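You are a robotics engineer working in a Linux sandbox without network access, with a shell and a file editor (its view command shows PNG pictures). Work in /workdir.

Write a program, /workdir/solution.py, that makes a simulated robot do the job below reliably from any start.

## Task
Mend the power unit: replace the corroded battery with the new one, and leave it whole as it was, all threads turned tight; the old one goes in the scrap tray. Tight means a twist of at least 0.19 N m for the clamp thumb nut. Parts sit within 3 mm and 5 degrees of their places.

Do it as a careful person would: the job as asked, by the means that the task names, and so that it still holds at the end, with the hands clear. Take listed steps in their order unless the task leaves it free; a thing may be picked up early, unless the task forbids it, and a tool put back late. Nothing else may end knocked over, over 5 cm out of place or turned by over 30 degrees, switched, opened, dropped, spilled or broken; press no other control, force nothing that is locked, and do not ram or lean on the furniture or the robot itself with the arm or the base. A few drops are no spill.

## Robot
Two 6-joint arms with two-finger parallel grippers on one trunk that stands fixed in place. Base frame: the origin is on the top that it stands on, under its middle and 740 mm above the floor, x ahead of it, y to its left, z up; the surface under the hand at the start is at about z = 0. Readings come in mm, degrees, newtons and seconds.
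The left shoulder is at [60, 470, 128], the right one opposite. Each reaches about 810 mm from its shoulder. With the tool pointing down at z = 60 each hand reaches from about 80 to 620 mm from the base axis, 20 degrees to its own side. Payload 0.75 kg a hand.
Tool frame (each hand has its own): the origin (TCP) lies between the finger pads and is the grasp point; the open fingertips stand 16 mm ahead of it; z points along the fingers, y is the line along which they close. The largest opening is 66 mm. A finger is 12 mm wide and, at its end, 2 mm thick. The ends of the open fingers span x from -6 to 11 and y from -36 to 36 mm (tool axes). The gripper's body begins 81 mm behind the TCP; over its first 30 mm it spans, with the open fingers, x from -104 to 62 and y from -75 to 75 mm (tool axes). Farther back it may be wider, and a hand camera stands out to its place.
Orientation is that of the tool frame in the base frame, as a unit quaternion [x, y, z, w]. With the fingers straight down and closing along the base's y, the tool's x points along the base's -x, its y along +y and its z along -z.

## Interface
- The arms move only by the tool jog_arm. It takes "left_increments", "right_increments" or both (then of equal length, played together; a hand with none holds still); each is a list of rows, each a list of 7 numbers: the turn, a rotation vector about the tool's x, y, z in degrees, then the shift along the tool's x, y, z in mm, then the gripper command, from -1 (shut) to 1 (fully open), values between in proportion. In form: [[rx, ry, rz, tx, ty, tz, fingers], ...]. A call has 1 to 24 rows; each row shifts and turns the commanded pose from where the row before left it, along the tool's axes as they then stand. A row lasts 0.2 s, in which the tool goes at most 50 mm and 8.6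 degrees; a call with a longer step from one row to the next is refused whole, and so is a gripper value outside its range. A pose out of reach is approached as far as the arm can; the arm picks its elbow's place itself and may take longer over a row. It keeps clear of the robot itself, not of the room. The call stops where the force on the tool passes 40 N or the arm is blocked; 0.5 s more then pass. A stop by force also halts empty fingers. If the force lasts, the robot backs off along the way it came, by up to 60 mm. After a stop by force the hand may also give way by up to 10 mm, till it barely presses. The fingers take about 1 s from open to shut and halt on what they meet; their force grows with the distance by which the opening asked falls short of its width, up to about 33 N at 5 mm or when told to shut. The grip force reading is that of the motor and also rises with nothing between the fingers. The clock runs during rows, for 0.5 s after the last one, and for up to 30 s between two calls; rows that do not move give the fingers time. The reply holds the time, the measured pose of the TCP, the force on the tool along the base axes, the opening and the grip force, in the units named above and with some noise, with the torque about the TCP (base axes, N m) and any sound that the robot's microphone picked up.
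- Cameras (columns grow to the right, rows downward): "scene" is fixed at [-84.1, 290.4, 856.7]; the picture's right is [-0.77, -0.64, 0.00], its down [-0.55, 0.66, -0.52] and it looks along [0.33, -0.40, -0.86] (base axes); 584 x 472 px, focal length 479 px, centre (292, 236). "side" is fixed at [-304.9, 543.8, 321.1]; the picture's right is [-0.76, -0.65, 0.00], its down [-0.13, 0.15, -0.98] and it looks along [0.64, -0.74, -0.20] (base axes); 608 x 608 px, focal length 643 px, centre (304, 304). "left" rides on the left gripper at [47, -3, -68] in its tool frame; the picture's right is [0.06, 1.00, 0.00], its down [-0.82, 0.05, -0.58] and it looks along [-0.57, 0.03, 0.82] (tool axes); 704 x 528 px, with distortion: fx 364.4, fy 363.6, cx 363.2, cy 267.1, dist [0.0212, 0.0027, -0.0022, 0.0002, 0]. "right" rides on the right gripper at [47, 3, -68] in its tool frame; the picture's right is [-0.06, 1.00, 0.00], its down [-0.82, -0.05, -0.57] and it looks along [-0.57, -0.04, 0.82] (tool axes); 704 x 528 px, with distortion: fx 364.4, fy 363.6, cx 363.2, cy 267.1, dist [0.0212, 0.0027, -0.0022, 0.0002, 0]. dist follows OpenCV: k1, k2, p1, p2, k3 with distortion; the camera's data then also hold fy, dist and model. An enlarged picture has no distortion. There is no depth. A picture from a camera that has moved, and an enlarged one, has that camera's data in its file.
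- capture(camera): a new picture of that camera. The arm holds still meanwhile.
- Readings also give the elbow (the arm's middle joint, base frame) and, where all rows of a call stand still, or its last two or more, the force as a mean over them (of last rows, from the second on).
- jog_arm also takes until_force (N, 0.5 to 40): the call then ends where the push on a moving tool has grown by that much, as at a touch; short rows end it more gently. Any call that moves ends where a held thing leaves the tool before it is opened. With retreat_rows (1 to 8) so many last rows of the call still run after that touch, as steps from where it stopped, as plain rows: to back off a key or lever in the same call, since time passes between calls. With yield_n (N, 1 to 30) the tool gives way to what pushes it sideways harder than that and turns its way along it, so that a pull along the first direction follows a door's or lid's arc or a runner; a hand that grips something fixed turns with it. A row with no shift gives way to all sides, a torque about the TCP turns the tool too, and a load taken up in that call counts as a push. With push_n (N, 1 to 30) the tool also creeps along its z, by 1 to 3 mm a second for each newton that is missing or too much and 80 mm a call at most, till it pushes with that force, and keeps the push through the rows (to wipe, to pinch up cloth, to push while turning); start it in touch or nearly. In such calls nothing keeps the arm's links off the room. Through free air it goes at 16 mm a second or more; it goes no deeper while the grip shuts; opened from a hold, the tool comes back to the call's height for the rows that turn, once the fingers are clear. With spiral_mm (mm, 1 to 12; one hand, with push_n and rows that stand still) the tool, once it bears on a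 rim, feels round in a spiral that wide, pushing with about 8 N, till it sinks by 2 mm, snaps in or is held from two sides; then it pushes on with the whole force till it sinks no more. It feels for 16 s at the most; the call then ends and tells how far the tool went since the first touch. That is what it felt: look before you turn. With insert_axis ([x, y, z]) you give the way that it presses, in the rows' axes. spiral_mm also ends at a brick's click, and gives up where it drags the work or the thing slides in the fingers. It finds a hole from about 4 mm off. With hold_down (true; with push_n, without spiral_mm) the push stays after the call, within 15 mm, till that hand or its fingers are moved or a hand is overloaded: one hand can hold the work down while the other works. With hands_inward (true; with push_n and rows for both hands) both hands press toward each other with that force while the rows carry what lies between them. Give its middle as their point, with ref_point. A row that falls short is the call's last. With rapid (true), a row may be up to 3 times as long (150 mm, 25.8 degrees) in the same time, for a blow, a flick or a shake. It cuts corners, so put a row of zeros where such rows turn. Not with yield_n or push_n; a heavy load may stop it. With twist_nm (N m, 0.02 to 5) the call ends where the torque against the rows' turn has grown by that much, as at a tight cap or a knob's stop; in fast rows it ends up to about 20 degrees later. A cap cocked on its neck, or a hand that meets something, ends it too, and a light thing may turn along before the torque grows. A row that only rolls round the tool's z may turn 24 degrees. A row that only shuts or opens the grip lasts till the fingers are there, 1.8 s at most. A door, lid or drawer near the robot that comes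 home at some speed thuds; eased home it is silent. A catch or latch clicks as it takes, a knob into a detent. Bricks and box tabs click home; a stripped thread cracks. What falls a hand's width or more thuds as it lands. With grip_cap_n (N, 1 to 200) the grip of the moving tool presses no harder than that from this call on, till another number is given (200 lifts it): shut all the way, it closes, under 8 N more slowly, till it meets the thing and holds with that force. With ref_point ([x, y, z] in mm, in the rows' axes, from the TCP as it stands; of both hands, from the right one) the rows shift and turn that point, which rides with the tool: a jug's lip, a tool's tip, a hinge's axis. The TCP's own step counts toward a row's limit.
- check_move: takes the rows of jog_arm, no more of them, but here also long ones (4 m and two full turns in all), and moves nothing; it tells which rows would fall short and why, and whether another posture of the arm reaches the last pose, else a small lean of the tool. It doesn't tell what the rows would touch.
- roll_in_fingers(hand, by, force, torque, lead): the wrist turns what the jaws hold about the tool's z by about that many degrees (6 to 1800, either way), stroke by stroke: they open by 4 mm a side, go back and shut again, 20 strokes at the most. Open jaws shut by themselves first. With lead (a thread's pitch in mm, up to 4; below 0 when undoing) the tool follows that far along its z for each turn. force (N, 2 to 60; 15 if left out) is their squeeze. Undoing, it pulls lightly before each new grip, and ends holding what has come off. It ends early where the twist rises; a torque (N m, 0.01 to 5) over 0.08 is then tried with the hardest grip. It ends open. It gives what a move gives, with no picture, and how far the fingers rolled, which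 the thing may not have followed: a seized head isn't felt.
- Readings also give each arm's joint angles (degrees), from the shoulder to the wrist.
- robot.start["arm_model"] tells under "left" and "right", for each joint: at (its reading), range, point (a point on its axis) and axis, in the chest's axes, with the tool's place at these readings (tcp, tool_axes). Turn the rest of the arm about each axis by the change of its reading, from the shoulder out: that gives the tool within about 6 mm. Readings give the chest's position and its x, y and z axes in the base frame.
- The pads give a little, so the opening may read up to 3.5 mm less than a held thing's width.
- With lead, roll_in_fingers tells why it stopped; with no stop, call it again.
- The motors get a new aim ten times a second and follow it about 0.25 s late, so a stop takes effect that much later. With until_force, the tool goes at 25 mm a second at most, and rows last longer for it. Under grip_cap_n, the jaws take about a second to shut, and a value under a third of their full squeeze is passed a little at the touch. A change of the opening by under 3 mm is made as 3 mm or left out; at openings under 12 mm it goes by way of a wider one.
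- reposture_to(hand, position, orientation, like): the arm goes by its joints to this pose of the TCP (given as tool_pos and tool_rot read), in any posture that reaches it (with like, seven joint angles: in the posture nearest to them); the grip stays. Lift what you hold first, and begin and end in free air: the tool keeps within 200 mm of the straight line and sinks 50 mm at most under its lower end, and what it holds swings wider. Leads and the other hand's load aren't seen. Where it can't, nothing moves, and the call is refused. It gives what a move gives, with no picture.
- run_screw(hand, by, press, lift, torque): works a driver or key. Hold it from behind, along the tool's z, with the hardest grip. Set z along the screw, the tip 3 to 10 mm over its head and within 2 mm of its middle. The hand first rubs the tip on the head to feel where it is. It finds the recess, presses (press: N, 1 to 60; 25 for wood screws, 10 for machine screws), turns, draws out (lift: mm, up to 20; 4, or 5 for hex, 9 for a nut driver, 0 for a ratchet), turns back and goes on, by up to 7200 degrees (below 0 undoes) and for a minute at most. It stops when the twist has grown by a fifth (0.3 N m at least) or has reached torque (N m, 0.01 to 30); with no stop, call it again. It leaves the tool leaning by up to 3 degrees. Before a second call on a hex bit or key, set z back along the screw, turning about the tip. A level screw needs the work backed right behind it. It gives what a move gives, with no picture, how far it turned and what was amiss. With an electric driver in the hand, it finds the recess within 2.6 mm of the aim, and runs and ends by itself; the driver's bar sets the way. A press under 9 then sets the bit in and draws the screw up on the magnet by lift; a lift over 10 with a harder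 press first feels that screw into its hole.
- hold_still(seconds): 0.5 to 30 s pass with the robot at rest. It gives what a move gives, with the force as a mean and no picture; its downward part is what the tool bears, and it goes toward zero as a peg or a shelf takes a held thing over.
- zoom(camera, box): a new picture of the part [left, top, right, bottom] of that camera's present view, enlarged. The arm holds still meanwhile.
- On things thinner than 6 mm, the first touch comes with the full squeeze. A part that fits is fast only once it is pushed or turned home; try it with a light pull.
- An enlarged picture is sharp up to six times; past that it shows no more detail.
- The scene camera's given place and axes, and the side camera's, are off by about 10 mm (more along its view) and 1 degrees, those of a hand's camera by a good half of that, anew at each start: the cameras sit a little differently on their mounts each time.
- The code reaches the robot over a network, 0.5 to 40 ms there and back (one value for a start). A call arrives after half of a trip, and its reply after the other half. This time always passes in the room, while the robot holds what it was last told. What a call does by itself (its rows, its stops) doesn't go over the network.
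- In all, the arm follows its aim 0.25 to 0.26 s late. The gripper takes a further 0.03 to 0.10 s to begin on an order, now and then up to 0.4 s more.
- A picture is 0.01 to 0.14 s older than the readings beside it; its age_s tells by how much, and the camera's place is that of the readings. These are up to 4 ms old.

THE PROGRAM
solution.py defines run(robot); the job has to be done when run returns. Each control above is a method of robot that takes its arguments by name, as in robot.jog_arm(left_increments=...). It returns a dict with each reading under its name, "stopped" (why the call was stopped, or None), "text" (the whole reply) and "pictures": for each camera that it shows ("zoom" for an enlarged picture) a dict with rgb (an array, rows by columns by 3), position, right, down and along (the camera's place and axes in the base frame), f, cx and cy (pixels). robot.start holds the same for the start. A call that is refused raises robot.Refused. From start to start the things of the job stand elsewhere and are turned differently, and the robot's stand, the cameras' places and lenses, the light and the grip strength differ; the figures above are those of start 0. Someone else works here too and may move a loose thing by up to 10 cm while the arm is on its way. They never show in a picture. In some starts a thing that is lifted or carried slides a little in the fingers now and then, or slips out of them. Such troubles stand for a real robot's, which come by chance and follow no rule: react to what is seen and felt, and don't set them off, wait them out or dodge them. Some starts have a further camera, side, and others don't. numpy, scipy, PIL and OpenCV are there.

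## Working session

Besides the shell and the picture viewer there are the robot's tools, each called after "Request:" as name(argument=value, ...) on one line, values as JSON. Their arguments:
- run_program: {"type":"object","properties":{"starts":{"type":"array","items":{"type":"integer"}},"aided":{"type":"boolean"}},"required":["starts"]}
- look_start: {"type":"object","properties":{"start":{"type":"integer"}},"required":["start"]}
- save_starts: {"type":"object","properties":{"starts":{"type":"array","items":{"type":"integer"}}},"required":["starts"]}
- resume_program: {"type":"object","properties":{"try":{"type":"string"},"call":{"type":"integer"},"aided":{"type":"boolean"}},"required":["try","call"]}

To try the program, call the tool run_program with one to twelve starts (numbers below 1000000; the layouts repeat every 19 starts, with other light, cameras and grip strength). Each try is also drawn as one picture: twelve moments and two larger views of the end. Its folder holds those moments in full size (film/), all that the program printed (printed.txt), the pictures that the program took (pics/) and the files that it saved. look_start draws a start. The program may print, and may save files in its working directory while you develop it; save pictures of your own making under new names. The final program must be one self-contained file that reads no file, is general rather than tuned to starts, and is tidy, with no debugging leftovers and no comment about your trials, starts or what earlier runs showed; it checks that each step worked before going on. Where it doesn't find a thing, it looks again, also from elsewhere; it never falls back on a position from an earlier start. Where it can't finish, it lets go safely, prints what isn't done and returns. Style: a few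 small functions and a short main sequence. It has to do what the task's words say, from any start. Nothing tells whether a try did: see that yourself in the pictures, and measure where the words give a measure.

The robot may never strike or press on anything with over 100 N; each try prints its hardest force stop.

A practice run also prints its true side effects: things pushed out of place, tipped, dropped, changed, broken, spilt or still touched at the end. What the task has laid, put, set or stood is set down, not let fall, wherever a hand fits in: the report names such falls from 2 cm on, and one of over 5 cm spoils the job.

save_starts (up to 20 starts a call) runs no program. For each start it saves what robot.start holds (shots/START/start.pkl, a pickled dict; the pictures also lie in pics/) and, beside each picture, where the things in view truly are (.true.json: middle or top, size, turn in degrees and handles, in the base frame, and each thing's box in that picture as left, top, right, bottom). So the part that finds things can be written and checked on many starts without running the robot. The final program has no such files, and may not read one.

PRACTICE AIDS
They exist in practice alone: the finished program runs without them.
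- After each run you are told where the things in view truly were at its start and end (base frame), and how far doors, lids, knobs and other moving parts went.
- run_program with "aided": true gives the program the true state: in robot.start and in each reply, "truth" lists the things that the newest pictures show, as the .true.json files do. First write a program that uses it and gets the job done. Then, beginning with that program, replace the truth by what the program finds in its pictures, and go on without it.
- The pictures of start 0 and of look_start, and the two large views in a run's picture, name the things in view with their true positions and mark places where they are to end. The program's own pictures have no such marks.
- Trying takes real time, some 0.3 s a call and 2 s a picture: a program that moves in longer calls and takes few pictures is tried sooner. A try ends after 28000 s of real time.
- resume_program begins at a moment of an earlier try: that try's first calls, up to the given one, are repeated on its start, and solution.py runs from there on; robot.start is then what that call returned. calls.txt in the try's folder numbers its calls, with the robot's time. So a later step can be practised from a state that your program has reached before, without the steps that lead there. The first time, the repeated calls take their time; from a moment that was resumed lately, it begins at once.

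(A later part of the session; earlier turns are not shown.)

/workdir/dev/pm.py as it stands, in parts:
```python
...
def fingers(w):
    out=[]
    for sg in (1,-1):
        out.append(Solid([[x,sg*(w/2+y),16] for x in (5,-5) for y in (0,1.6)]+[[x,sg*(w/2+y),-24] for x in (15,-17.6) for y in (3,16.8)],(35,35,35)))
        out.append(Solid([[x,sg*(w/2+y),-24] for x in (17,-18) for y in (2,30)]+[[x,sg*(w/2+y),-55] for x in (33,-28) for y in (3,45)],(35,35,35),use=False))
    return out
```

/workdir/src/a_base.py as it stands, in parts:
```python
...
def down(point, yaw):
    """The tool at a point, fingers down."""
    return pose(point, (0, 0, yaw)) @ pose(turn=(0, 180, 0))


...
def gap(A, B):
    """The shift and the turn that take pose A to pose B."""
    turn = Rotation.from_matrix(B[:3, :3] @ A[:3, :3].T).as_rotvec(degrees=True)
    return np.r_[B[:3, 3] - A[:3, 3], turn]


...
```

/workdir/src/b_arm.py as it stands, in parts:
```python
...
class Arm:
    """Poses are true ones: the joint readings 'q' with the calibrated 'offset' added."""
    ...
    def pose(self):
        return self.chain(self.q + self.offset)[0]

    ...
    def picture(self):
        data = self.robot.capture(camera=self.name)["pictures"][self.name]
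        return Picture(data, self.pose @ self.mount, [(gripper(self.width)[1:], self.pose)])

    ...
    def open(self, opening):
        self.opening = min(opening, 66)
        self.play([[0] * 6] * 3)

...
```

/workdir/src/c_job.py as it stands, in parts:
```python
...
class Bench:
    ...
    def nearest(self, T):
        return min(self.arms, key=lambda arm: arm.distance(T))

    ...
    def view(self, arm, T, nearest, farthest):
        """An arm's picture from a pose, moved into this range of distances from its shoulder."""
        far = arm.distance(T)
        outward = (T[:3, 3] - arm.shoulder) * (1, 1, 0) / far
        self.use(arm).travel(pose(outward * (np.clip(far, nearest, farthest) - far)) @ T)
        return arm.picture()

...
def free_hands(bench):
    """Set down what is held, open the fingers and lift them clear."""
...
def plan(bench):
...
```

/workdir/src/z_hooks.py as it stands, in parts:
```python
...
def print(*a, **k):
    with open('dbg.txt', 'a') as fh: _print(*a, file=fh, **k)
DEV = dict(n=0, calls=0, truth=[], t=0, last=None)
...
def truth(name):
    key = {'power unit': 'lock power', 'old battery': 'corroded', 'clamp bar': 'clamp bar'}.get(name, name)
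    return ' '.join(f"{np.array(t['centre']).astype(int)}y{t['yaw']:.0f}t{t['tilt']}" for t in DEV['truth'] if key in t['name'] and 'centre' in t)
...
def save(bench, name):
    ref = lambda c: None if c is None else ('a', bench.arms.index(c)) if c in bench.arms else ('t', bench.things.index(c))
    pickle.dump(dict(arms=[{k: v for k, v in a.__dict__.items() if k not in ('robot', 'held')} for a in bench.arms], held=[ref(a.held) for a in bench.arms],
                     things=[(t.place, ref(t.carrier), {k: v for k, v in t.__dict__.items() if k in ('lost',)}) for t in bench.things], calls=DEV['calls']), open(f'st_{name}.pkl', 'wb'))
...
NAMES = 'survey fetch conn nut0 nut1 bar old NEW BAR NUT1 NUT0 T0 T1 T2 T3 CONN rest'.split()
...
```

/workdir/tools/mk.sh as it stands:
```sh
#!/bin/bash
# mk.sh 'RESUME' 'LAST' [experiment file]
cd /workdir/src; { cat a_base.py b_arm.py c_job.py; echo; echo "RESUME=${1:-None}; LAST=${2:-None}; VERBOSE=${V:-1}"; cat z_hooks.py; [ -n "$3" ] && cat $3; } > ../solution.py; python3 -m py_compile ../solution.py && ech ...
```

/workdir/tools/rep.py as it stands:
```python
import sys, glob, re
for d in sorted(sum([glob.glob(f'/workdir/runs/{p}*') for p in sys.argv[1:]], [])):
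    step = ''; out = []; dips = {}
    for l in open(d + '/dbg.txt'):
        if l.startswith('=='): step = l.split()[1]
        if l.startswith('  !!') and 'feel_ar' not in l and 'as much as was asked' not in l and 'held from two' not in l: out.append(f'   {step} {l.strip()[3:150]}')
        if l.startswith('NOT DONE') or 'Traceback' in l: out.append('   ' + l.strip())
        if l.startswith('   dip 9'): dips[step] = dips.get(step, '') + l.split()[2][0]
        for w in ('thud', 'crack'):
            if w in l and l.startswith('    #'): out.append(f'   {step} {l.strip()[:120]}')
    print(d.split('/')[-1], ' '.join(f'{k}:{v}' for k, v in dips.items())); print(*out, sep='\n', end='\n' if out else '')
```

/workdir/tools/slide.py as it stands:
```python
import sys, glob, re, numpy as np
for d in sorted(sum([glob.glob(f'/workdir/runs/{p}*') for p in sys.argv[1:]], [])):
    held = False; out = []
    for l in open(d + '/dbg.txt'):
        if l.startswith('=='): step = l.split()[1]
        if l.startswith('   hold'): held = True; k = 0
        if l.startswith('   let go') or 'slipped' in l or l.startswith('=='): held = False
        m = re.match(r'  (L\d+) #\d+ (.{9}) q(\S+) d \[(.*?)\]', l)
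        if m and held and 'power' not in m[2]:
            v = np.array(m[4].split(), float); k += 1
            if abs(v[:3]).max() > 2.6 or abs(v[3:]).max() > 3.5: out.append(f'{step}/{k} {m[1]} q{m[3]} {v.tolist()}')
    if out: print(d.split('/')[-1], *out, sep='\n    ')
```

Request:
run_program(starts=[57,58,60,61,64,67,68,69,72,73,75,76])

```text
start 57: the program ran to its end; ended at 1226 s after 812 calls; force stops 0; side effects: none; picture: runs/067_start57/film.png
truly, at the start (base frame, mm): new battery middle [218.0, 176.0, 28.0], turned 94.0 degrees; battery clamp bar middle [213.0, -80.0, 64.0], turned -90.0 degrees; clamp thumb nut middle [213.0, -12.0, 75.0], turned -90.0 degrees; clamp thumb nut middle [213.0, -148.0, 75.0], turned -90.0 degrees; battery connector middle [242.0, -80.0, 72.0], turned -90.0 degrees; corroded battery middle [213.0, -80.0, 35.0], turned -90.0 degrees; scrap tray top [251.0, -340.0, 4.0], turned -90.0 degrees; leaflet middle [501.0, -3.0, 133.0], turned -98.0 degrees; lock power unit middle [241.0, -50.0, 39.0], turned -90.0 degrees; scrap tray middle [251.0, -340.0, 15.0], turned -90.0 degrees
truly, at the end (base frame, mm): new battery middle [212.0, -82.0, 34.0], turned -89.0 degrees; battery clamp bar middle [213.0, -82.0, 64.0], turned -90.0 degrees; clamp thumb nut middle [212.0, -14.0, 75.0], turned -167.0 degrees; clamp thumb nut middle [213.0, -150.0, 75.0], turned -59.0 degrees; battery connector middle [241.0, -82.0, 72.0], turned -89.0 degrees; corroded battery middle [249.0, -340.0, 32.0], turned 90.0 degrees; scrap tray top [251.0, -340.0, 4.0], turned -90.0 degrees; scrap tray middle [251.0, -340.0, 15.0], turned -90.0 degrees

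start 58: the program ran to its end; ended at 1565 s after 1069 calls; force stops 0; side effects: none; picture: runs/067_start58/film.png
truly, at the start (base frame, mm): new battery middle [435.0, 88.0, 28.0], turned 110.0 degrees; battery clamp bar middle [263.0, -80.0, 64.0], turned -90.0 degrees; clamp thumb nut middle [263.0, -12.0, 75.0], turned -90.0 degrees; clamp thumb nut middle [263.0, -148.0, 75.0], turned -90.0 degrees; battery connector middle [292.0, -80.0, 72.0], turned -90.0 degrees; corroded battery middle [263.0, -80.0, 35.0], turned -90.0 degrees; scrap tray top [301.0, -340.0, 4.0], turned -90.0 degrees; lock power unit middle [291.0, -50.0, 39.0], turned -90.0 degrees; scrap tray middle [301.0, -340.0, 15.0], turned -90.0 degrees; leaflet middle [643.0, -8.0, 133.0], turned -89.0 degrees
truly, at the end (base frame, mm): new battery middle [261.0, -81.0, 34.0], turned -90.0 degrees; battery clamp bar middle [262.0, -81.0, 64.0], turned -90.0 degrees; clamp thumb nut middle [262.0, -13.0, 75.0], turned -171.0 degrees; clamp thumb nut middle [261.0, -149.0, 75.0], turned -3.0 degrees; battery connector middle [291.0, -81.0, 72.0], turned -90.0 degrees; corroded battery middle [304.0, -336.0, 32.0], turned -89.0 degrees; scrap tray top [301.0, -340.0, 4.0], turned -90.0 degrees; scrap tray middle [301.0, -340.0, 15.0], turned -90.0 degrees

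start 60: the program ran to its end; ended at 1128 s after 748 calls; force stops 0; side effects: none; picture: runs/067_start60/film.png
truly, at the start (base frame, mm): new battery middle [385.0, 121.0, 28.0], turned -28.0 degrees; battery clamp bar middle [263.0, -130.0, 64.0], turned -90.0 degrees; clamp thumb nut middle [263.0, -62.0, 75.0], turned -90.0 degrees; clamp thumb nut middle [263.0, -198.0, 75.0], turned -90.0 degrees; battery connector middle [292.0, -130.0, 72.0], turned -90.0 degrees; corroded battery middle [263.0, -130.0, 35.0], turned -90.0 degrees; scrap tray top [301.0, -390.0, 4.0], turned -90.0 degrees; scrap tray middle [301.0, -390.0, 15.0], turned -90.0 degrees; terminal block middle [636.0, 480.0, 8.0], turned -83.0 degrees; leaflet middle [586.0, -113.0, 133.0], turned -100.0 degrees; sealed screw tub middle [696.0, 380.0, 32.0], turned -86.0 degrees; lock power unit middle [291.0, -100.0, 39.0], turned -90.0 degrees
truly, at the end (base frame, mm): new battery middle [263.0, -129.0, 34.0], turned -90.0 degrees; battery clamp bar middle [262.0, -129.0, 64.0], turned -90.0 degrees; clamp thumb nut middle [263.0, -62.0, 75.0], turned -147.0 degrees; clamp thumb nut middle [263.0, -198.0, 75.0], turned 28.0 degrees; battery connector middle [292.0, -130.0, 72.0], turned -90.0 degrees; corroded battery middle [300.0, -391.0, 32.0], turned 90.0 degrees; scrap tray middle [301.0, -390.0, 15.0], turned -90.0 degrees

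start 61: the program ran to its end; ended at 1341 s after 875 calls; force stops 0; side effects: none; picture: runs/067_start61/film.png
truly, at the start (base frame, mm): new battery middle [397.0, 210.0, 28.0], turned -33.0 degrees; battery clamp bar middle [263.0, -30.0, 64.0], turned -90.0 degrees; clamp thumb nut middle [263.0, 38.0, 75.0], turned -90.0 degrees; clamp thumb nut middle [263.0, -98.0, 75.0], turned -90.0 degrees; battery connector middle [292.0, -30.0, 72.0], turned -90.0 degrees; corroded battery middle [263.0, -30.0, 35.0], turned -90.0 degrees; scrap tray top [301.0, -290.0, 4.0], turned -90.0 degrees; scrap tray middle [301.0, -290.0, 15.0], turned -90.0 degrees; lock power unit middle [291.0, 0.0, 39.0], turned -90.0 degrees; leaflet middle [597.0, -112.0, 133.0], turned -94.0 degrees
truly, at the end (base frame, mm): new battery middle [263.0, -29.0, 34.0], turned -90.0 degrees; battery clamp bar middle [262.0, -29.0, 64.0], turned -90.0 degrees; clamp thumb nut middle [263.0, 38.0, 75.0], turned 35.0 degrees; clamp thumb nut middle [262.0, -98.0, 75.0], turned 16.0 degrees; battery connector middle [292.0, -30.0, 72.0], turned -90.0 degrees; corroded battery middle [306.0, -285.0, 32.0], turned -90.0 degrees; scrap tray top [301.0, -290.0, 4.0], turned -90.0 degrees; scrap tray middle [301.0, -290.0, 15.0], turned -90.0 degrees

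start 64: the program ran to its end; ended at 1157 s after 785 calls; force stops 0; side effects: none; picture: runs/067_start64/film.png
truly, at the start (base frame, mm): new battery middle [249.0, 99.0, 28.0], turned 137.0 degrees; battery clamp bar middle [213.0, -180.0, 64.0], turned -90.0 degrees; clamp thumb nut middle [213.0, -112.0, 75.0], turned -90.0 degrees; clamp thumb nut middle [213.0, -248.0, 75.0], turned -90.0 degrees; battery connector middle [242.0, -180.0, 72.0], turned -90.0 degrees; corroded battery middle [213.0, -180.0, 35.0], turned -90.0 degrees; scrap tray top [251.0, -440.0, 4.0], turned -90.0 degrees; scrap tray middle [251.0, -440.0, 15.0], turned -90.0 degrees; terminal block middle [586.0, 430.0, 8.0], turned -83.0 degrees; sealed screw tub middle [646.0, 330.0, 32.0], turned -86.0 degrees; leaflet middle [524.0, -150.0, 133.0], turned -94.0 degrees; lock power unit middle [241.0, -150.0, 39.0], turned -90.0 degrees
truly, at the end (base frame, mm): new battery middle [212.0, -180.0, 34.0], turned -90.0 degrees; battery clamp bar middle [213.0, -180.0, 64.0], turned -90.0 degrees; clamp thumb nut middle [212.0, -113.0, 75.0], turned 25.0 degrees; clamp thumb nut middle [212.0, -249.0, 75.0], turned 23.0 degrees; battery connector middle [241.0, -181.0, 72.0], turned -90.0 degrees; corroded battery middle [251.0, -440.0, 32.0], turned -90.0 degrees; scrap tray top [251.0, -440.0, 4.0], turned -90.0 degrees; scrap tray middle [251.0, -440.0, 15.0], turned -90.0 degrees; lock power unit middle [240.0, -151.0, 39.0], turned -90.0 degrees; leaflet middle [524.0, -150.0, 133.0], turned -94.0 degrees

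start 67: the program ran to its end; ended at 1062 s after 696 calls; force stops 0; side effects: none; picture: runs/067_start67/film.png
truly, at the start (base frame, mm): new battery middle [341.0, 99.0, 28.0], turned 102.0 degrees; battery clamp bar middle [263.0, -180.0, 64.0], turned -90.0 degrees; clamp thumb nut middle [263.0, -112.0, 75.0], turned -90.0 degrees; clamp thumb nut middle [263.0, -248.0, 75.0], turned -90.0 degrees; battery connector middle [292.0, -180.0, 72.0], turned -90.0 degrees; corroded battery middle [263.0, -180.0, 35.0], turned -90.0 degrees; scrap tray top [301.0, -440.0, 4.0], turned -90.0 degrees; scrap tray middle [301.0, -440.0, 15.0], turned -90.0 degrees; terminal block middle [636.0, 430.0, 8.0], turned -83.0 degrees; sealed screw tub middle [696.0, 330.0, 32.0], turned -86.0 degrees; leaflet middle [542.0, -189.0, 133.0], turned -91.0 degrees
truly, at the end (base frame, mm): new battery middle [261.0, -180.0, 34.0], turned -91.0 degrees; battery clamp bar middle [262.0, -180.0, 64.0], turned -91.0 degrees; clamp thumb nut middle [262.0, -113.0, 75.0], turned 27.0 degrees; clamp thumb nut middle [260.0, -248.0, 75.0], turned 25.0 degrees; battery connector middle [290.0, -181.0, 72.0], turned -91.0 degrees; corroded battery middle [301.0, -440.0, 32.0], turned -90.0 degrees; scrap tray top [301.0, -440.0, 4.0], turned -90.0 degrees; scrap tray middle [301.0, -440.0, 15.0], turned -90.0 degrees; lock power unit middle [289.0, -151.0, 39.0], turned -91.0 degrees; leaflet middle [542.0, -189.0, 133.0], turned -91.0 degrees

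start 68: the program ran to its end; ended at 1080 s after 717 calls; force stops 0; side effects: none; picture: runs/067_start68/film.png
truly, at the start (base frame, mm): new battery middle [166.0, 110.0, 28.0], turned -77.0 degrees; battery clamp bar middle [213.0, -180.0, 64.0], turned -90.0 degrees; clamp thumb nut middle [213.0, -112.0, 75.0], turned -90.0 degrees; clamp thumb nut middle [213.0, -248.0, 75.0], turned -90.0 degrees; battery connector middle [242.0, -180.0, 72.0], turned -90.0 degrees; corroded battery middle [213.0, -180.0, 35.0], turned -90.0 degrees; scrap tray top [251.0, -440.0, 4.0], turned -90.0 degrees; scrap tray middle [251.0, -440.0, 15.0], turned -90.0 degrees; leaflet middle [497.0, -245.0, 133.0], turned -99.0 degrees; terminal block middle [586.0, 430.0, 8.0], turned -83.0 degrees; sealed screw tub middle [646.0, 330.0, 32.0], turned -86.0 degrees; lock power unit middle [241.0, -150.0, 39.0], turned -90.0 degrees; product box middle [646.0, -670.0, 30.0], turned -93.0 degrees
truly, at the end (base frame, mm): new battery middle [212.0, -180.0, 34.0], turned -90.0 degrees; battery clamp bar middle [212.0, -180.0, 64.0], turned -91.0 degrees; clamp thumb nut middle [212.0, -112.0, 75.0], turned 39.0 degrees; clamp thumb nut middle [211.0, -248.0, 75.0], turned 18.0 degrees; battery connector middle [241.0, -181.0, 72.0], turned -91.0 degrees; corroded battery middle [249.0, -442.0, 32.0], turned -91.0 degrees; scrap tray top [251.0, -440.0, 4.0], turned -90.0 degrees; scrap tray middle [251.0, -440.0, 15.0], turned -90.0 degrees; leaflet middle [497.0, -245.0, 133.0], turned -99.0 degrees; terminal block middle [586.0, 430.0, 8.0], turned -83.0 degrees; lock power unit middle [240.0, -150.0, 39.0], turned -90.0 degrees

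start 69: the program ran to its end; ended at 1209 s after 785 calls; force stops 0; side effects: none; picture: runs/067_start69/film.png
truly, at the start (base frame, mm): new battery middle [122.0, 203.0, 28.0], turned -137.0 degrees; battery clamp bar middle [163.0, -30.0, 64.0], turned -90.0 degrees; clamp thumb nut middle [163.0, 38.0, 75.0], turned -90.0 degrees; clamp thumb nut middle [163.0, -98.0, 75.0], turned -90.0 degrees; battery connector middle [192.0, -30.0, 72.0], turned -90.0 degrees; corroded battery middle [163.0, -30.0, 35.0], turned -90.0 degrees; scrap tray top [201.0, -290.0, 4.0], turned -90.0 degrees; leaflet middle [473.0, 38.0, 133.0], turned -77.0 degrees; lock power unit middle [191.0, 0.0, 39.0], turned -90.0 degrees; scrap tray middle [201.0, -290.0, 15.0], turned -90.0 degrees; product box middle [596.0, -520.0, 30.0], turned -93.0 degrees
truly, at the end (base frame, mm): new battery middle [163.0, -30.0, 34.0], turned -90.0 degrees; battery clamp bar middle [163.0, -30.0, 64.0], turned -90.0 degrees; clamp thumb nut middle [163.0, 38.0, 75.0], turned 15.0 degrees; clamp thumb nut middle [163.0, -98.0, 75.0], turned -148.0 degrees; battery connector middle [192.0, -30.0, 72.0], turned -90.0 degrees; corroded battery middle [202.0, -291.0, 32.0], turned 90.0 degrees; scrap tray top [201.0, -290.0, 4.0], turned -90.0 degrees; scrap tray middle [201.0, -290.0, 15.0], turned -90.0 degrees; product box middle [596.0, -520.0, 30.0], turned -93.0 degrees

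start 72: the program ran to its end; ended at 1119 s after 747 calls; force stops 0; side effects: none; picture: runs/067_start72/film.png
truly, at the start (base frame, mm): new battery middle [398.0, 220.0, 28.0], turned 93.0 degrees; battery clamp bar middle [263.0, -130.0, 64.0], turned -90.0 degrees; clamp thumb nut middle [263.0, -62.0, 75.0], turned -90.0 degrees; clamp thumb nut middle [263.0, -198.0, 75.0], turned -90.0 degrees; battery connector middle [292.0, -130.0, 72.0], turned -90.0 degrees; corroded battery middle [263.0, -130.0, 35.0], turned -90.0 degrees; scrap tray top [301.0, -390.0, 4.0], turned -90.0 degrees; lock power unit middle [291.0, -100.0, 39.0], turned -90.0 degrees; leaflet middle [574.0, -145.0, 133.0], turned -105.0 degrees; scrap tray middle [301.0, -390.0, 15.0], turned -90.0 degrees
truly, at the end (base frame, mm): new battery middle [264.0, -129.0, 34.0], turned -90.0 degrees; battery clamp bar middle [264.0, -129.0, 64.0], turned -90.0 degrees; clamp thumb nut middle [263.0, -62.0, 75.0], turned -169.0 degrees; clamp thumb nut middle [263.0, -198.0, 75.0], turned 7.0 degrees; battery connector middle [292.0, -130.0, 72.0], turned -90.0 degrees; corroded battery middle [302.0, -394.0, 32.0], turned -90.0 degrees; scrap tray top [301.0, -390.0, 4.0], turned -90.0 degrees; scrap tray middle [301.0, -390.0, 15.0], turned -90.0 degrees

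start 73: the program ran to its end; ended at 1186 s after 764 calls; force stops 0; side effects: none; picture: runs/067_start73/film.png
truly, at the start (base frame, mm): new battery middle [389.0, 221.0, 28.0], turned -83.0 degrees; battery clamp bar middle [213.0, 20.0, 64.0], turned -90.0 degrees; clamp thumb nut middle [213.0, 88.0, 75.0], turned -90.0 degrees; clamp thumb nut middle [213.0, -48.0, 75.0], turned -90.0 degrees; battery connector middle [242.0, 20.0, 72.0], turned -90.0 degrees; corroded battery middle [213.0, 20.0, 35.0], turned -90.0 degrees; scrap tray top [251.0, -240.0, 4.0], turned -90.0 degrees; leaflet middle [522.0, -68.0, 133.0], turned -84.0 degrees; lock power unit middle [241.0, 50.0, 39.0], turned -90.0 degrees; scrap tray middle [251.0, -240.0, 15.0], turned -90.0 degrees
truly, at the end (base frame, mm): new battery middle [214.0, 20.0, 34.0], turned -90.0 degrees; battery clamp bar middle [213.0, 19.0, 64.0], turned 90.0 degrees; clamp thumb nut middle [213.0, 87.0, 75.0], turned 19.0 degrees; clamp thumb nut middle [213.0, -49.0, 75.0], turned 19.0 degrees; battery connector middle [242.0, 19.0, 72.0], turned -90.0 degrees; corroded battery middle [253.0, -241.0, 32.0], turned -90.0 degrees; scrap tray top [251.0, -240.0, 4.0], turned -90.0 degrees; scrap tray middle [251.0, -240.0, 15.0], turned -90.0 degrees; terminal block middle [586.0, 630.0, 8.0], turned -83.0 degrees; sealed screw tub middle [646.0, 530.0, 32.0], turned -86.0 degrees; product box middle [646.0, -470.0, 30.0], turned -93.0 degrees

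start 75: the program ran to its end; ended at 1149 s after 781 calls; force stops 0; side effects: none; picture: runs/067_start75/film.png
truly, at the start (base frame, mm): new battery middle [204.0, 162.0, 28.0], turned -125.0 degrees; battery clamp bar middle [213.0, -80.0, 64.0], turned -90.0 degrees; clamp thumb nut middle [213.0, -12.0, 75.0], turned -90.0 degrees; clamp thumb nut middle [213.0, -148.0, 75.0], turned -90.0 degrees; battery connector middle [242.0, -80.0, 72.0], turned -90.0 degrees; corroded battery middle [213.0, -80.0, 35.0], turned -90.0 degrees; scrap tray top [251.0, -340.0, 4.0], turned -90.0 degrees; lock power unit middle [241.0, -50.0, 39.0], turned -90.0 degrees; scrap tray middle [251.0, -340.0, 15.0], turned -90.0 degrees; leaflet middle [491.0, 61.0, 133.0], turned -84.0 degrees
truly, at the end (base frame, mm): new battery middle [212.0, -80.0, 34.0], turned -90.0 degrees; battery clamp bar middle [213.0, -80.0, 64.0], turned -90.0 degrees; clamp thumb nut middle [213.0, -12.0, 75.0], turned 47.0 degrees; clamp thumb nut middle [212.0, -148.0, 75.0], turned 20.0 degrees; battery connector middle [242.0, -81.0, 72.0], turned -90.0 degrees; corroded battery middle [250.0, -338.0, 32.0], turned -90.0 degrees; scrap tray top [251.0, -340.0, 4.0], turned -90.0 degrees; scrap tray middle [251.0, -340.0, 15.0], turned -90.0 degrees; terminal block middle [586.0, 530.0, 8.0], turned -83.0 degrees; product box middle [646.0, -570.0, 30.0], turned -93.0 degrees

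start 76: the program ran to its end; ended at 1145 s after 774 calls; force stops 0; side effects: none; picture: runs/067_start76/film.png
truly, at the start (base frame, mm): new battery middle [218.0, 176.0, 28.0], turned 94.0 degrees; battery clamp bar middle [213.0, -80.0, 64.0], turned -90.0 degrees; clamp thumb nut middle [213.0, -12.0, 75.0], turned -90.0 degrees; clamp thumb nut middle [213.0, -148.0, 75.0], turned -90.0 degrees; battery connector middle [242.0, -80.0, 72.0], turned -90.0 degrees; corroded battery middle [213.0, -80.0, 35.0], turned -90.0 degrees; scrap tray top [251.0, -340.0, 4.0], turned -90.0 degrees; lock power unit middle [241.0, -50.0, 39.0], turned -90.0 degrees; leaflet middle [501.0, -3.0, 133.0], turned -98.0 degrees; scrap tray middle [251.0, -340.0, 15.0], turned -90.0 degrees
truly, at the end (base frame, mm): new battery middle [213.0, -80.0, 34.0], turned -90.0 degrees; battery clamp bar middle [212.0, -80.0, 64.0], turned -91.0 degrees; clamp thumb nut middle [212.0, -13.0, 75.0], turned -165.0 degrees; clamp thumb nut middle [211.0, -149.0, 75.0], turned 20.0 degrees; battery connector middle [241.0, -81.0, 72.0], turned -91.0 degrees; corroded battery middle [252.0, -341.0, 32.0], turned -89.0 degrees; scrap tray top [251.0, -340.0, 4.0], turned -90.0 degrees; scrap tray middle [251.0, -340.0, 15.0], turned -90.0 degrees; terminal block middle [586.0, 530.0, 8.0], turned -83.0 degrees; sealed screw tub middle [646.0, 430.0, 32.0], turned -86.0 degrees
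```

```bash
cd /workdir; python3 tools/rep.py 067; python3 tools/slide.py 067
```

```text
067_start57 NEW:F BAR:F NUT1:F NUT0:T CONN:TT
067_start58 NEW:F BAR:TTFFFFTF NUT1:T NUT0:F CONN:F
   fetch #64 the part has slipped out of the fingers < play jog move rise travel set_down carry
   BAR #454 the part has slipped out of the fingers < play jog move travel line_up insert put_in
   BAR #471 something is in the tool's way < settle settle reach_for pick_up put_in persist go
   BAR #483 something is in the tool's way < settle settle reach_for pick_up put_in persist go
   BAR #496 something is in the tool's way < settle settle reach_for pick_up put_in persist go
   BAR #654 the clamp bar does not go in < insert put_in persist go run <module> _run_code
067_start60 NEW:F BAR:F NUT1:F NUT0:T CONN:F
067_start61 NEW:F BAR:TT NUT1:F NUT0:F CONN:TT
   NUT1 #472 the thumb nut is not where it was thought to be < look look watch reach_for pick_up put_in persist
067_start64 NEW:F BAR:F NUT1:F NUT0:T CONN:TT
067_start67 NEW:F BAR:F NUT1:T NUT0:F CONN:F
067_start68 NEW:F BAR:F NUT1:T NUT0:F CONN:F
067_start69 NEW:TF BAR:F NUT1:TF NUT0:F CONN:F
067_start72 NEW:F BAR:F NUT1:F NUT0:F CONN:T
   old #326 the old battery is not where it was thought to be < look look glance set_down carry scrap persist
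067_start73 NEW:F BAR:F NUT1:TT NUT0:F CONN:F
   BAR #368 the clamp bar is not where it was thought to be < look look watch reach_for pick_up put_in persist
067_start75 NEW:TTF BAR:T NUT1:T NUT0:F CONN:F
067_start76 NEW:F BAR:T NUT1:F NUT0:T CONN:T
   old #326 the old battery is not where it was thought to be < look look glance set_down carry scrap persist
067_start58
    BAR/1 L066 q0.87 [0.2, -0.2, 6.3, -4.8, 0.0, 0.2]
067_start67
    fetch/2 L018 q0.63 [-0.2, 1.1, -4.9, 1.6, 0.1, 0.1]
    old/2 L039 q0.59 [-0.0, 0.2, -3.4, -1.0, -0.0, 0.3]
    NEW/1 L044 q0.76 [0.8, -0.1, -3.3, -0.1, -0.9, 0.3]
    NEW/2 L045 q0.73 [0.0, -1.1, -7.1, -1.9, -0.2, -0.2]
067_start72
    old/2 L039 q0.31 [-0.9, 2.5, -4.1, -0.2, 0.2, 1.0]
067_start73
    old/2 L035 q0.58 [0.4, 2.4, -5.2, 0.6, -0.5, -0.4]
067_start75
    NEW/4 L051 q0.74 [0.5, 4.8, 2.2, 6.4, -0.5, -0.3]
067_start76
    old/2 L039 q0.38 [-0.3, 4.3, 0.8, 1.1, 0.1, 0.3]
```

```bash
cd /workdir; python3 tools/tq.py 067 | cut -c1-170; sed -n '/== NUT0/,/== CONN/p' runs/067_start57/dbg.txt | grep -v "  L0" | cut -c1-120
```

```text
067_start57 air {'right': '-0.00±0.02'} run {'right': '0.06'} [0.28 0.31 0.36] [0.47] [0.4]
067_start58 air {'right': '0.01±0.02'} run {'right': '0.07'} [0.13 0.18 0.33] [0.28 0.4 ] [0.54]
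067_start60 air {'right': '0.00±0.03'} run {'right': '0.08'} [0.24 0.27 0.34] [0.37] [0.22 0.34]
067_start61 air {'right': '-0.01±0.02', 'left': '-0.02±0.01'} run {'right': '0.04', 'left': '0.10'} [0.29 0.3  0.41] [0.41] [0.37]
067_start64 air {'right': '0.00±0.01'} run {'right': '0.08'} [0.28 0.29 0.36] [0.18 0.38] [0.16 0.11 0.45]
067_start67 air {'right': '0.00±0.02'} run {'right': '0.07'} [0.24 0.3  0.34] [0.24 0.47] [0.1  0.21 0.37]
067_start68 air {'right': '-0.00±0.02'} run {'right': '0.07'} [0.25 0.31 0.36] [0.1  0.38] [0.35]
067_start69 air {'right': '0.02±0.01', 'left': '-0.01±0.02'} run {'right': '0.04', 'left': '0.10'} [0.29 0.32 0.37] [0.17 0.05 0.46] [0.48]
067_start72 air {'right': '0.01±0.02'} run {'right': '0.06'} [0.24 0.28 0.36] [0.42] [0.49]
067_start73 air {'right': '0.01±0.02', 'left': '-0.02±0.02'} run {'right': '0.06', 'left': '0.09'} [0.29 0.28 0.34] [0.43] [0.36]
067_start75 air {'right': '-0.01±0.02'} run {'right': '0.06'} [0.17 0.27 0.34] [0.21 0.13 0.38] [0.33]
067_start76 air {'right': '0.01±0.02'} run {'right': '0.05'} [0.26 0.31 0.35] [0.36] [0.45]
== NUT0 call 488 t 792.0 cpu 35
   hold right 23.8 [ 0.  -0.2 19.9]
    tw #515 -165 [ 220.3 -149.6  102.9] 23.8 0.0 [] []
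   settle right 13 [ 1.3 -0.4  0.3  0.  -0.1  0.2] [ 0.4  0.2  0.3 -0.2 -0.3  0.9] [0.2 1.  0.4 0.1 0.2 0.2]
   dip 9 True [ 1.6 -0.4  7.7 -0.1 -0.2  0.1] 
    tw #530 165 [ 219.9 -148.    93.8] 22.8 0.02 [] []
   gives False [-1.4, 0.7, -3.7]
    tw #542 165 [ 219.8 -148.8   95.1] 23.0 0.0 [] []
    tw #547 165 [ 219.8 -148.2   95.1] 23.0 0.03 [] []
    tw #553 165 [ 219.5 -148.6   93.9] 23.0 0.04 [] []
   settle right 8 [ 0.7 -0.1 -0.2  0.1  0.  -0.1] [ 0.3  0.2  0.2 -0.3 -0.2  0.6] [0.1 1.  0.4 0.1 0.1 0.2]
    tw #565 165 [ 219.7 -148.5   91.8] 23.0 0.06 [] []
    tw #570 165 [ 219.8 -148.6   91.2] 23.0 0.05 [] []
== T0 call 572 t 926.8 cpu 36
    tw #617 111 [ 219.6 -149.1   89.5] 23.0 0.16 [] []
    tw #618 117 [ 219.7 -149.2   89.5] 22.8 0.19 [] []
    tw #619 123 [ 219.7 -149.3   89.5] 22.8 0.25 [] []
== T1 call 622 t 978.7 cpu 37
    tw #648 -63 [215.5 -14.1  92. ] 23.0 0.12 [] []
    tw #651 -38 [215.3 -14.2  91.9] 23.0 0.13 [] []
    tw #652 -30 [215.2 -14.3  91.9] 23.0 0.13 [] []
    tw #653 -23 [215.1 -14.3  91.9] 23.0 0.12 [] []
    tw #654 -15 [215.  -14.3  91.8] 23.0 0.13 [] []
    tw #655 -7 [214.9 -14.3  91.8] 23.0 0.16 [] []
    tw #656 -1 [214.9 -14.3  91.7] 23.0 0.16 [] []
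    tw #657 6 [214.9 -14.3  91.7] 23.0 0.18 [] []
    tw #658 12 [214.8 -14.4  91.6] 23.0 0.19 [] []
    tw #659 18 [214.7 -14.3  91.7] 23.0 0.22 [] []
    tw #660 23 [214.7 -14.2  91.7] 23.0 0.28 [] []
    tw #661 26 [214.7 -14.2  91.6] 23.0 0.31 [] []
    tw #662 29 [214.7 -14.2  91.6] 23.0 0.36 [] []
== T2 call 665 t 1023.4 cpu 38
    tw #681 -153 [ 220.1 -148.6   89.7] 23.5 0.47 [] []
    tw #682 -155 [ 220.2 -148.6   89.7] 23.5 0.16 [] []
== T3 call 684 t 1048.4 cpu 39
   settle right 13 [-0.1 -1.8 -2.1 -0.4 -0.2  0.2] [ 0.4  0.6  0.3 -0.5 -0.4  0.8] [0.1 1.  0.2 0.  0.2 0.1]
    tw #712 -153 [214.8 -13.9  91.1] 23.0 0.4 [] []
== CONN call 715 t 1090.8 cpu 40
```

```bash
cd /workdir; sed -n '/== fetch/,/== conn/p' runs/067_start58/dbg.txt | grep -v "^Trouble\|jog_arm" | cut -c1-150 | head -12; sed -n '/== BAR/,/== NUT1/p' runs/067_start58/dbg.txt | grep -v "^Trouble\|settle r\|power uni" | cut -c1-150 | head -60
```

```text
== fetch call 46 t 104.6 cpu 18
   place new battery [-88.2  81.7   0. ] 0.0 s
  L015 #50 new batte q0.74 d [-3.9 -1.1  0.7  0.8  0.2  0. ] at [ 443.8   86.5    0.3    0.2   -1.  -160.7] 
  L016 #55 new batte q0.66 d [ 1.3 -0.8 -0.2  0.6 -0.1 -0.2] at [ 442.3   86.8   -0.2   -0.1   -0.9 -160.9] 
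   hold left 42.7 [ 0.   0.1 46.9]
  L017 #63 new batte q0.57 d [ 0.9 -1.2 -0.6 -0.4 -1.1 -0.3] at [ 437.3   90.2    6.2   -2.9    1.7 -161. ] 
  !! #64 the part has slipped out of the fingers < play jog move rise travel set_down carry
   spot [436.   91.2] [ 432.    91.2 -159. ] 0.8
  L018 #70 new batte q0.74 d [ 1.2  1.6 -0.3  0.  -0.2 -1.3] at [ 431.5   89.3   -0.3   -0.3   -0.1 -160.3] 
   place new battery [-88.2  81.7   0. ] 0.0 s
  L019 #74 new batte q0.63 d [-4.9  0.2  1.3  0.7  1.8  0.3] at [ 436.2   90.8    0.9    2.4   -0.6 -160. ] 
  L020 #82 new batte q0.72 d [ 2.1 -0.4 -0.2  0.7 -0.2 -0.4] at [ 434.1   90.4   -0.2   -0.1   -1.1 -160.4] 
== BAR call 433 t 700.8 cpu 32
  L054 #438 clamp bar q0.82 d [-0.2 -0.2  6.7  0.1  0.  -0. ] at [ 121.7 -180.     6.7    0.     0.1   88.4] 
  L055 #444 clamp bar q0.91 d [-1.6 -1.6  1.1 -0.1  0.1 -0. ] at [ 123.2 -181.6    1.1   -0.1   -0.    88.4] 
   hold right 16.8 [ 0.  -0.8 17.6]
  L056 #452 clamp bar q0.82 d [ 0.1  0.   0.2  0.1  0.  -0.4] at [ 122.5 -187.    12.4   -0.2    0.8   88.3] 
    #454 jog_arm  ['stopped in row 9 (right hand): the held thing left the tool; the commanded pose is now the measured one']
  !! #454 the part has slipped out of the fingers < play jog move travel line_up insert put_in
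   spot [ 178.4 -148. ] [ 156.4 -158.    60. ] 0.88
  L057 #460 clamp bar q0.51 d [-0.5 -0.9  0.1 -0.   0.   0.8] at [ 156.9 -158.9    0.1   -0.    -0.    60.8] 
  L058 #464 clamp bar q0.48 d [-0.  -8.3  6.3  0.3  0.  -2.5] at [ 164.2 -163.     6.5    0.2    0.2   58.3] 
  L059 #470 clamp bar q0.56 d [-1.7  1.5  3.2  0.5  0.  -0.4] at [ 162.  -163.6    3.2    0.5    0.3   57.8] 
  L060 #478 clamp bar q0.44 d [ 1.5 -3.5  6.1  1.1  0.1  0.4] at [ 165.7 -164.3    6.1    0.9    0.6   58.2] 
  L061 #482 clamp bar q0.55 d [-1.2  1.4  3.5  0.6  0.  -0.2] at [ 163.9 -164.5    3.5    0.6    0.3   58. ] 
  L062 #490 clamp bar q0.58 d [ 2.5 -0.3  3.4  0.7  0.   0.8] at [ 165.5 -162.5    3.4    0.6    0.4   58.7] 
  L063 #495 clamp bar q0.58 d [-1.8  1.2  1.2  0.3  0.1 -0.5] at [ 163.5 -163.5    1.2    0.3    0.2   58.3] 
  L064 #503 clamp bar q0.59 d [1.8 0.6 2.6 0.2 0.  0.5] at [ 164.  -161.7    2.6    0.2    0.1   58.7] 
  L065 #507 clamp bar q0.61 d [-1.8  0.6  0.7  0.2  0.1 -0.5] at [ 162.5 -162.9    0.7    0.1    0.1   58.3] 
   hold right 16.8 [ 0.  -0.4 18.2]
  L066 #516 clamp bar q0.87 d [ 0.2 -0.2  6.3 -4.8  0.   0.2] at [ 164.4 -159.7   25.4   -3.6   -3.1   58.8] 
  L067 #519 clamp bar q0.82 d [ 0.   1.6 -0.2 -0.4  0.  -0.1] at [268.  -80.1  98.4  -1.    0.4  -1.8] 
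   dip 9 True [-0.4 -1.6 17.9 -0.5  0.4  0.1] 
   lower [ 0.  -0.   5.  -0.1 -0.1  0.4] F [-0.4, -5.8, 16.9]
  L070 #553 clamp bar q0.79 d [ 0.   0.6 -0.1 -0.2  0.1 -0.3] at [268.  -81.8 102.7  -0.1   0.1  -1.5] 
   dip 9 True [ 0.1 -0.2 15.5 -0.6  0.5  0.1] 
    #567 jog_arm  ['the right tool went since the first touch: [-1.8, -1.9, 0.1]']
    #568 jog_arm  ["stopped in row 3 (right hand): the force on the tool changed by as much as was asked; the commanded pose now lies on the row's lin
  !! #568 stopped in row 3 (right hand): the force on the tool changed by as much as was asked; the commanded pose now lies on the row's line, as far 
   dip 1 False [-0.7 -1.1  5.2  0.8 -0.9  0.1] 
   lower [-0.1  0.3  4.9  0.5 -0.6  0.1] F [-1.4, -5.6, 16.9]
  L073 #577 clamp bar q0.80 d [-0.1 -0.  -0.1 -1.4  0.1 -0.2] at [268.5 -81.7 103.3  -1.3   0.2  -1.6] 
   dip 9 False [-0.3 -0.8 13.4 -0.6  0.4  0. ] 
   lower [-0.4  0.6  5.3  0.1 -0.1  0. ] F [-1.0, -4.8, 16.4]
  L076 #597 clamp bar q0.81 d [-0.   0.1  0.  -0.   0.1  0. ] at [267.6 -82.7 102.4   0.1   0.3  -1.2] 
   dip 9 False [ 0.2 -0.7 12.  -0.6  0.4 -0.2] 
   lower [-0.2  0.5  5.2  0.  -0.1 -0.1] F [-1.2, -2.5, 17.1]
  L079 #617 clamp bar q0.81 d [-0.   0.1  0.  -0.   0.1  0. ] at [268.7 -83.  101.3   0.1   0.5  -1.7] 
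   dip 9 False [ 0.1 -0.6 12.3 -0.7  0.5 -0.1] 
   lower [ 0.4  0.8  5.2  0.3 -0.   0.1] F [-1.2, -5.1, 17.4]
  L082 #635 clamp bar q0.81 d [-0.  -0.   0.  -0.   0.1 -0. ] at [270.5 -84.5 103.3   0.1  -0.1  -1.4] 
   dip 9 False [-1.  -0.4 15.7 -0.2  0.  -0.1] 
   lower [-0.8  0.1  5.3 -0.2 -0.1 -0. ] F [0.9, -2.2, 14.4]
  !! #654 the clamp bar does not go in < insert put_in persist go run <module> _run_code
   place clamp bar [-149.3  -97.7   90. ] 0.2 s
  L085 #658 clamp bar q0.88 d [-0.  -2.2  0.7  1.2 -0.1  0. ] at [ 122.7 -178.6   35.     0.9    1.4   88.8] 
   lower [-0.1  0.6  5.  -0.2 -0.1 -0.4] F [1.3, -0.8, 15.1]
   let go clamp bar [-149.4  -97.   -54.    -0.2   -0.1   89.6]
   spot [ 119.9 -179.5] [ 115.9 -179.5   90. ] 0.87
  L086 #669 clamp bar q1.00 d [-0.2  1.6 -0.5  0.1 -0.1 -0.9] at [ 114.3 -179.6   -0.5    0.2    0.    89.1] 
  L087 #673 clamp bar q0.90 d [ 1.6 -2.5  5.8 -0.1  0.1 -0.5] at [ 116.8 -178.     5.2    0.     0.    88.6] 
  L088 #677 clamp bar q0.83 d [-1.5 -3.5  0.8 -0.4  0.  -0.1] at [ 120.3 -179.6    0.8   -0.4   -0.3   88.5] 
   hold right 16.8 [ 0.  -0.2 17.9]
  L089 #685 clamp bar q0.80 d [ 0.1 -0.9  0.1  0.2  0.1 -0.8] at [ 120.2 -181.5   14.8   -0.     0.7   88.4] 
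  L090 #689 clamp bar q0.77 d [-0.   2.  -0.9 -0.2  0.   0.1] at [269.3 -81.7 101.5   0.1   0.6  -1.2] 
   dip 9 True [ 0.5 -0.1 17.6 -0.  -0.   0.5] 
   lower [ 0.7 -0.4 17.2 -0.  -0.2  0. ] F [-0.8, -1.3, 16.2]
  L093 #712 clamp bar q0.75 d [-0.   0.6 -0.   0.  -0.   0.2] at [269.  -82.1 101.8  -0.   -0.2  -0.9] 
   dip 9 False [ 0.4 -0.5 13.2 -0.4 -0.   0.1] 
   lower [ 1.1 -0.6 -0.3  0.  -0.1 -0.2] F [-0.7, -0.6, 14.6]
   let go clamp bar [ 1.2 -0.6 -0.3  0.  -0.1 -0.2]
  L097 #733 clamp bar q0.97 d [-1.2 -0.5  1.  -0.1  0.   0.1] at [268.8 -84.   59.7   0.   -0.   -1.4] 
```

```bash
cd /workdir; cp -r src src_bak5; cat > src/x7.py <<'E'
def snap(bench, picture, tag, name):
    pickle.dump(dict(rgb=cv2.imencode('.png', picture.raw)[1], K=(picture.focal, picture.centre, picture.dist), place=picture.place, fingers=picture.fingers[0][1], width=picture.w, name=name, guess=None, T=pose(), doubt=None, truth=DEV['truth'],
                     things=[(t.name, None if t.place is None else t.pose, t.carrier and t.carrier.name) for t in bench.things]), open(tag + '.pkl', 'wb'))
    cv2.imwrite(tag + '.jpg', picture.raw[:, :, ::-1], [1, 88])
DEV['drop'] = None
_play = Arm.play
def play(s, rows, **o):
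    if s.held and DEV['drop'] is not None and not o:
        moving = [i for i, r in enumerate(rows) if any(r[3:])]
        if DEV['drop'] < len(moving):
            k = moving[DEV['drop']]; DEV['drop'] = None
            if k: _play(s, rows[:k])
            print('   DROP', s.held.name, gap(DEV['bench'].unit.pose, s.held.pose))
            s.opening = s.held.width + 7; _play(s, [[0] * 6] * 2); s.opening = 0
            return _play(s, [[0] * 6] * 4)
        DEV['drop'] -= len(moving)
    return _play(s, rows, **o)
Arm.play = play
def experiment(bench):
    rng = np.random.default_rng(int(abs(bench.robot.start['left_tool_pos'][0]) * 10)); todo = list(zip(NAMES, plan(bench)))
    first = rng.choice(['fetch', 'fetch', 'nut0', 'bar', 'NEW', 'BAR', 'BAR']); dropping = False
    for name, step in todo:
        if name in ('T0', 'T1', 'T2', 'T3', 'NUT0', 'rest'): continue
        print(f'== {name} call {DEV["calls"]}'); save(bench, name); dropping |= name == first
        DEV['drop'] = int(rng.uniform(10, 42)) if dropping else None
        try: step[1](bench, *step[2:])
        except Trouble as e:
            part = step[2]; DEV['drop'] = None
            if 'slipped' not in str(e): break
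            free_hands(bench); save(bench, 'drop_' + name); middle = part.pose[:2, 3]; arm = bench.nearest(part.pose); arm.open(66)
            bearing = np.degrees(np.arctan2(*(middle - arm.shoulder[:2])[::-1]))
            for k, (h, b, back) in enumerate(((285, 0, 85), (190, 60, 40), (190, -60, 40))):
                snap(bench, bench.view(arm, down((*middle, h), bearing + b) @ pose((back, 0, 0)), 200, 480), f'D_{name}_{k}', part.name)
            print('   LIES', name, truth(part.name), '| unit', truth('old battery'), truth('power unit'))
            part.place = None; part.lost = False
            if name == 'old': break
E
tools/mk.sh None None x7.py
```

```text
built
```

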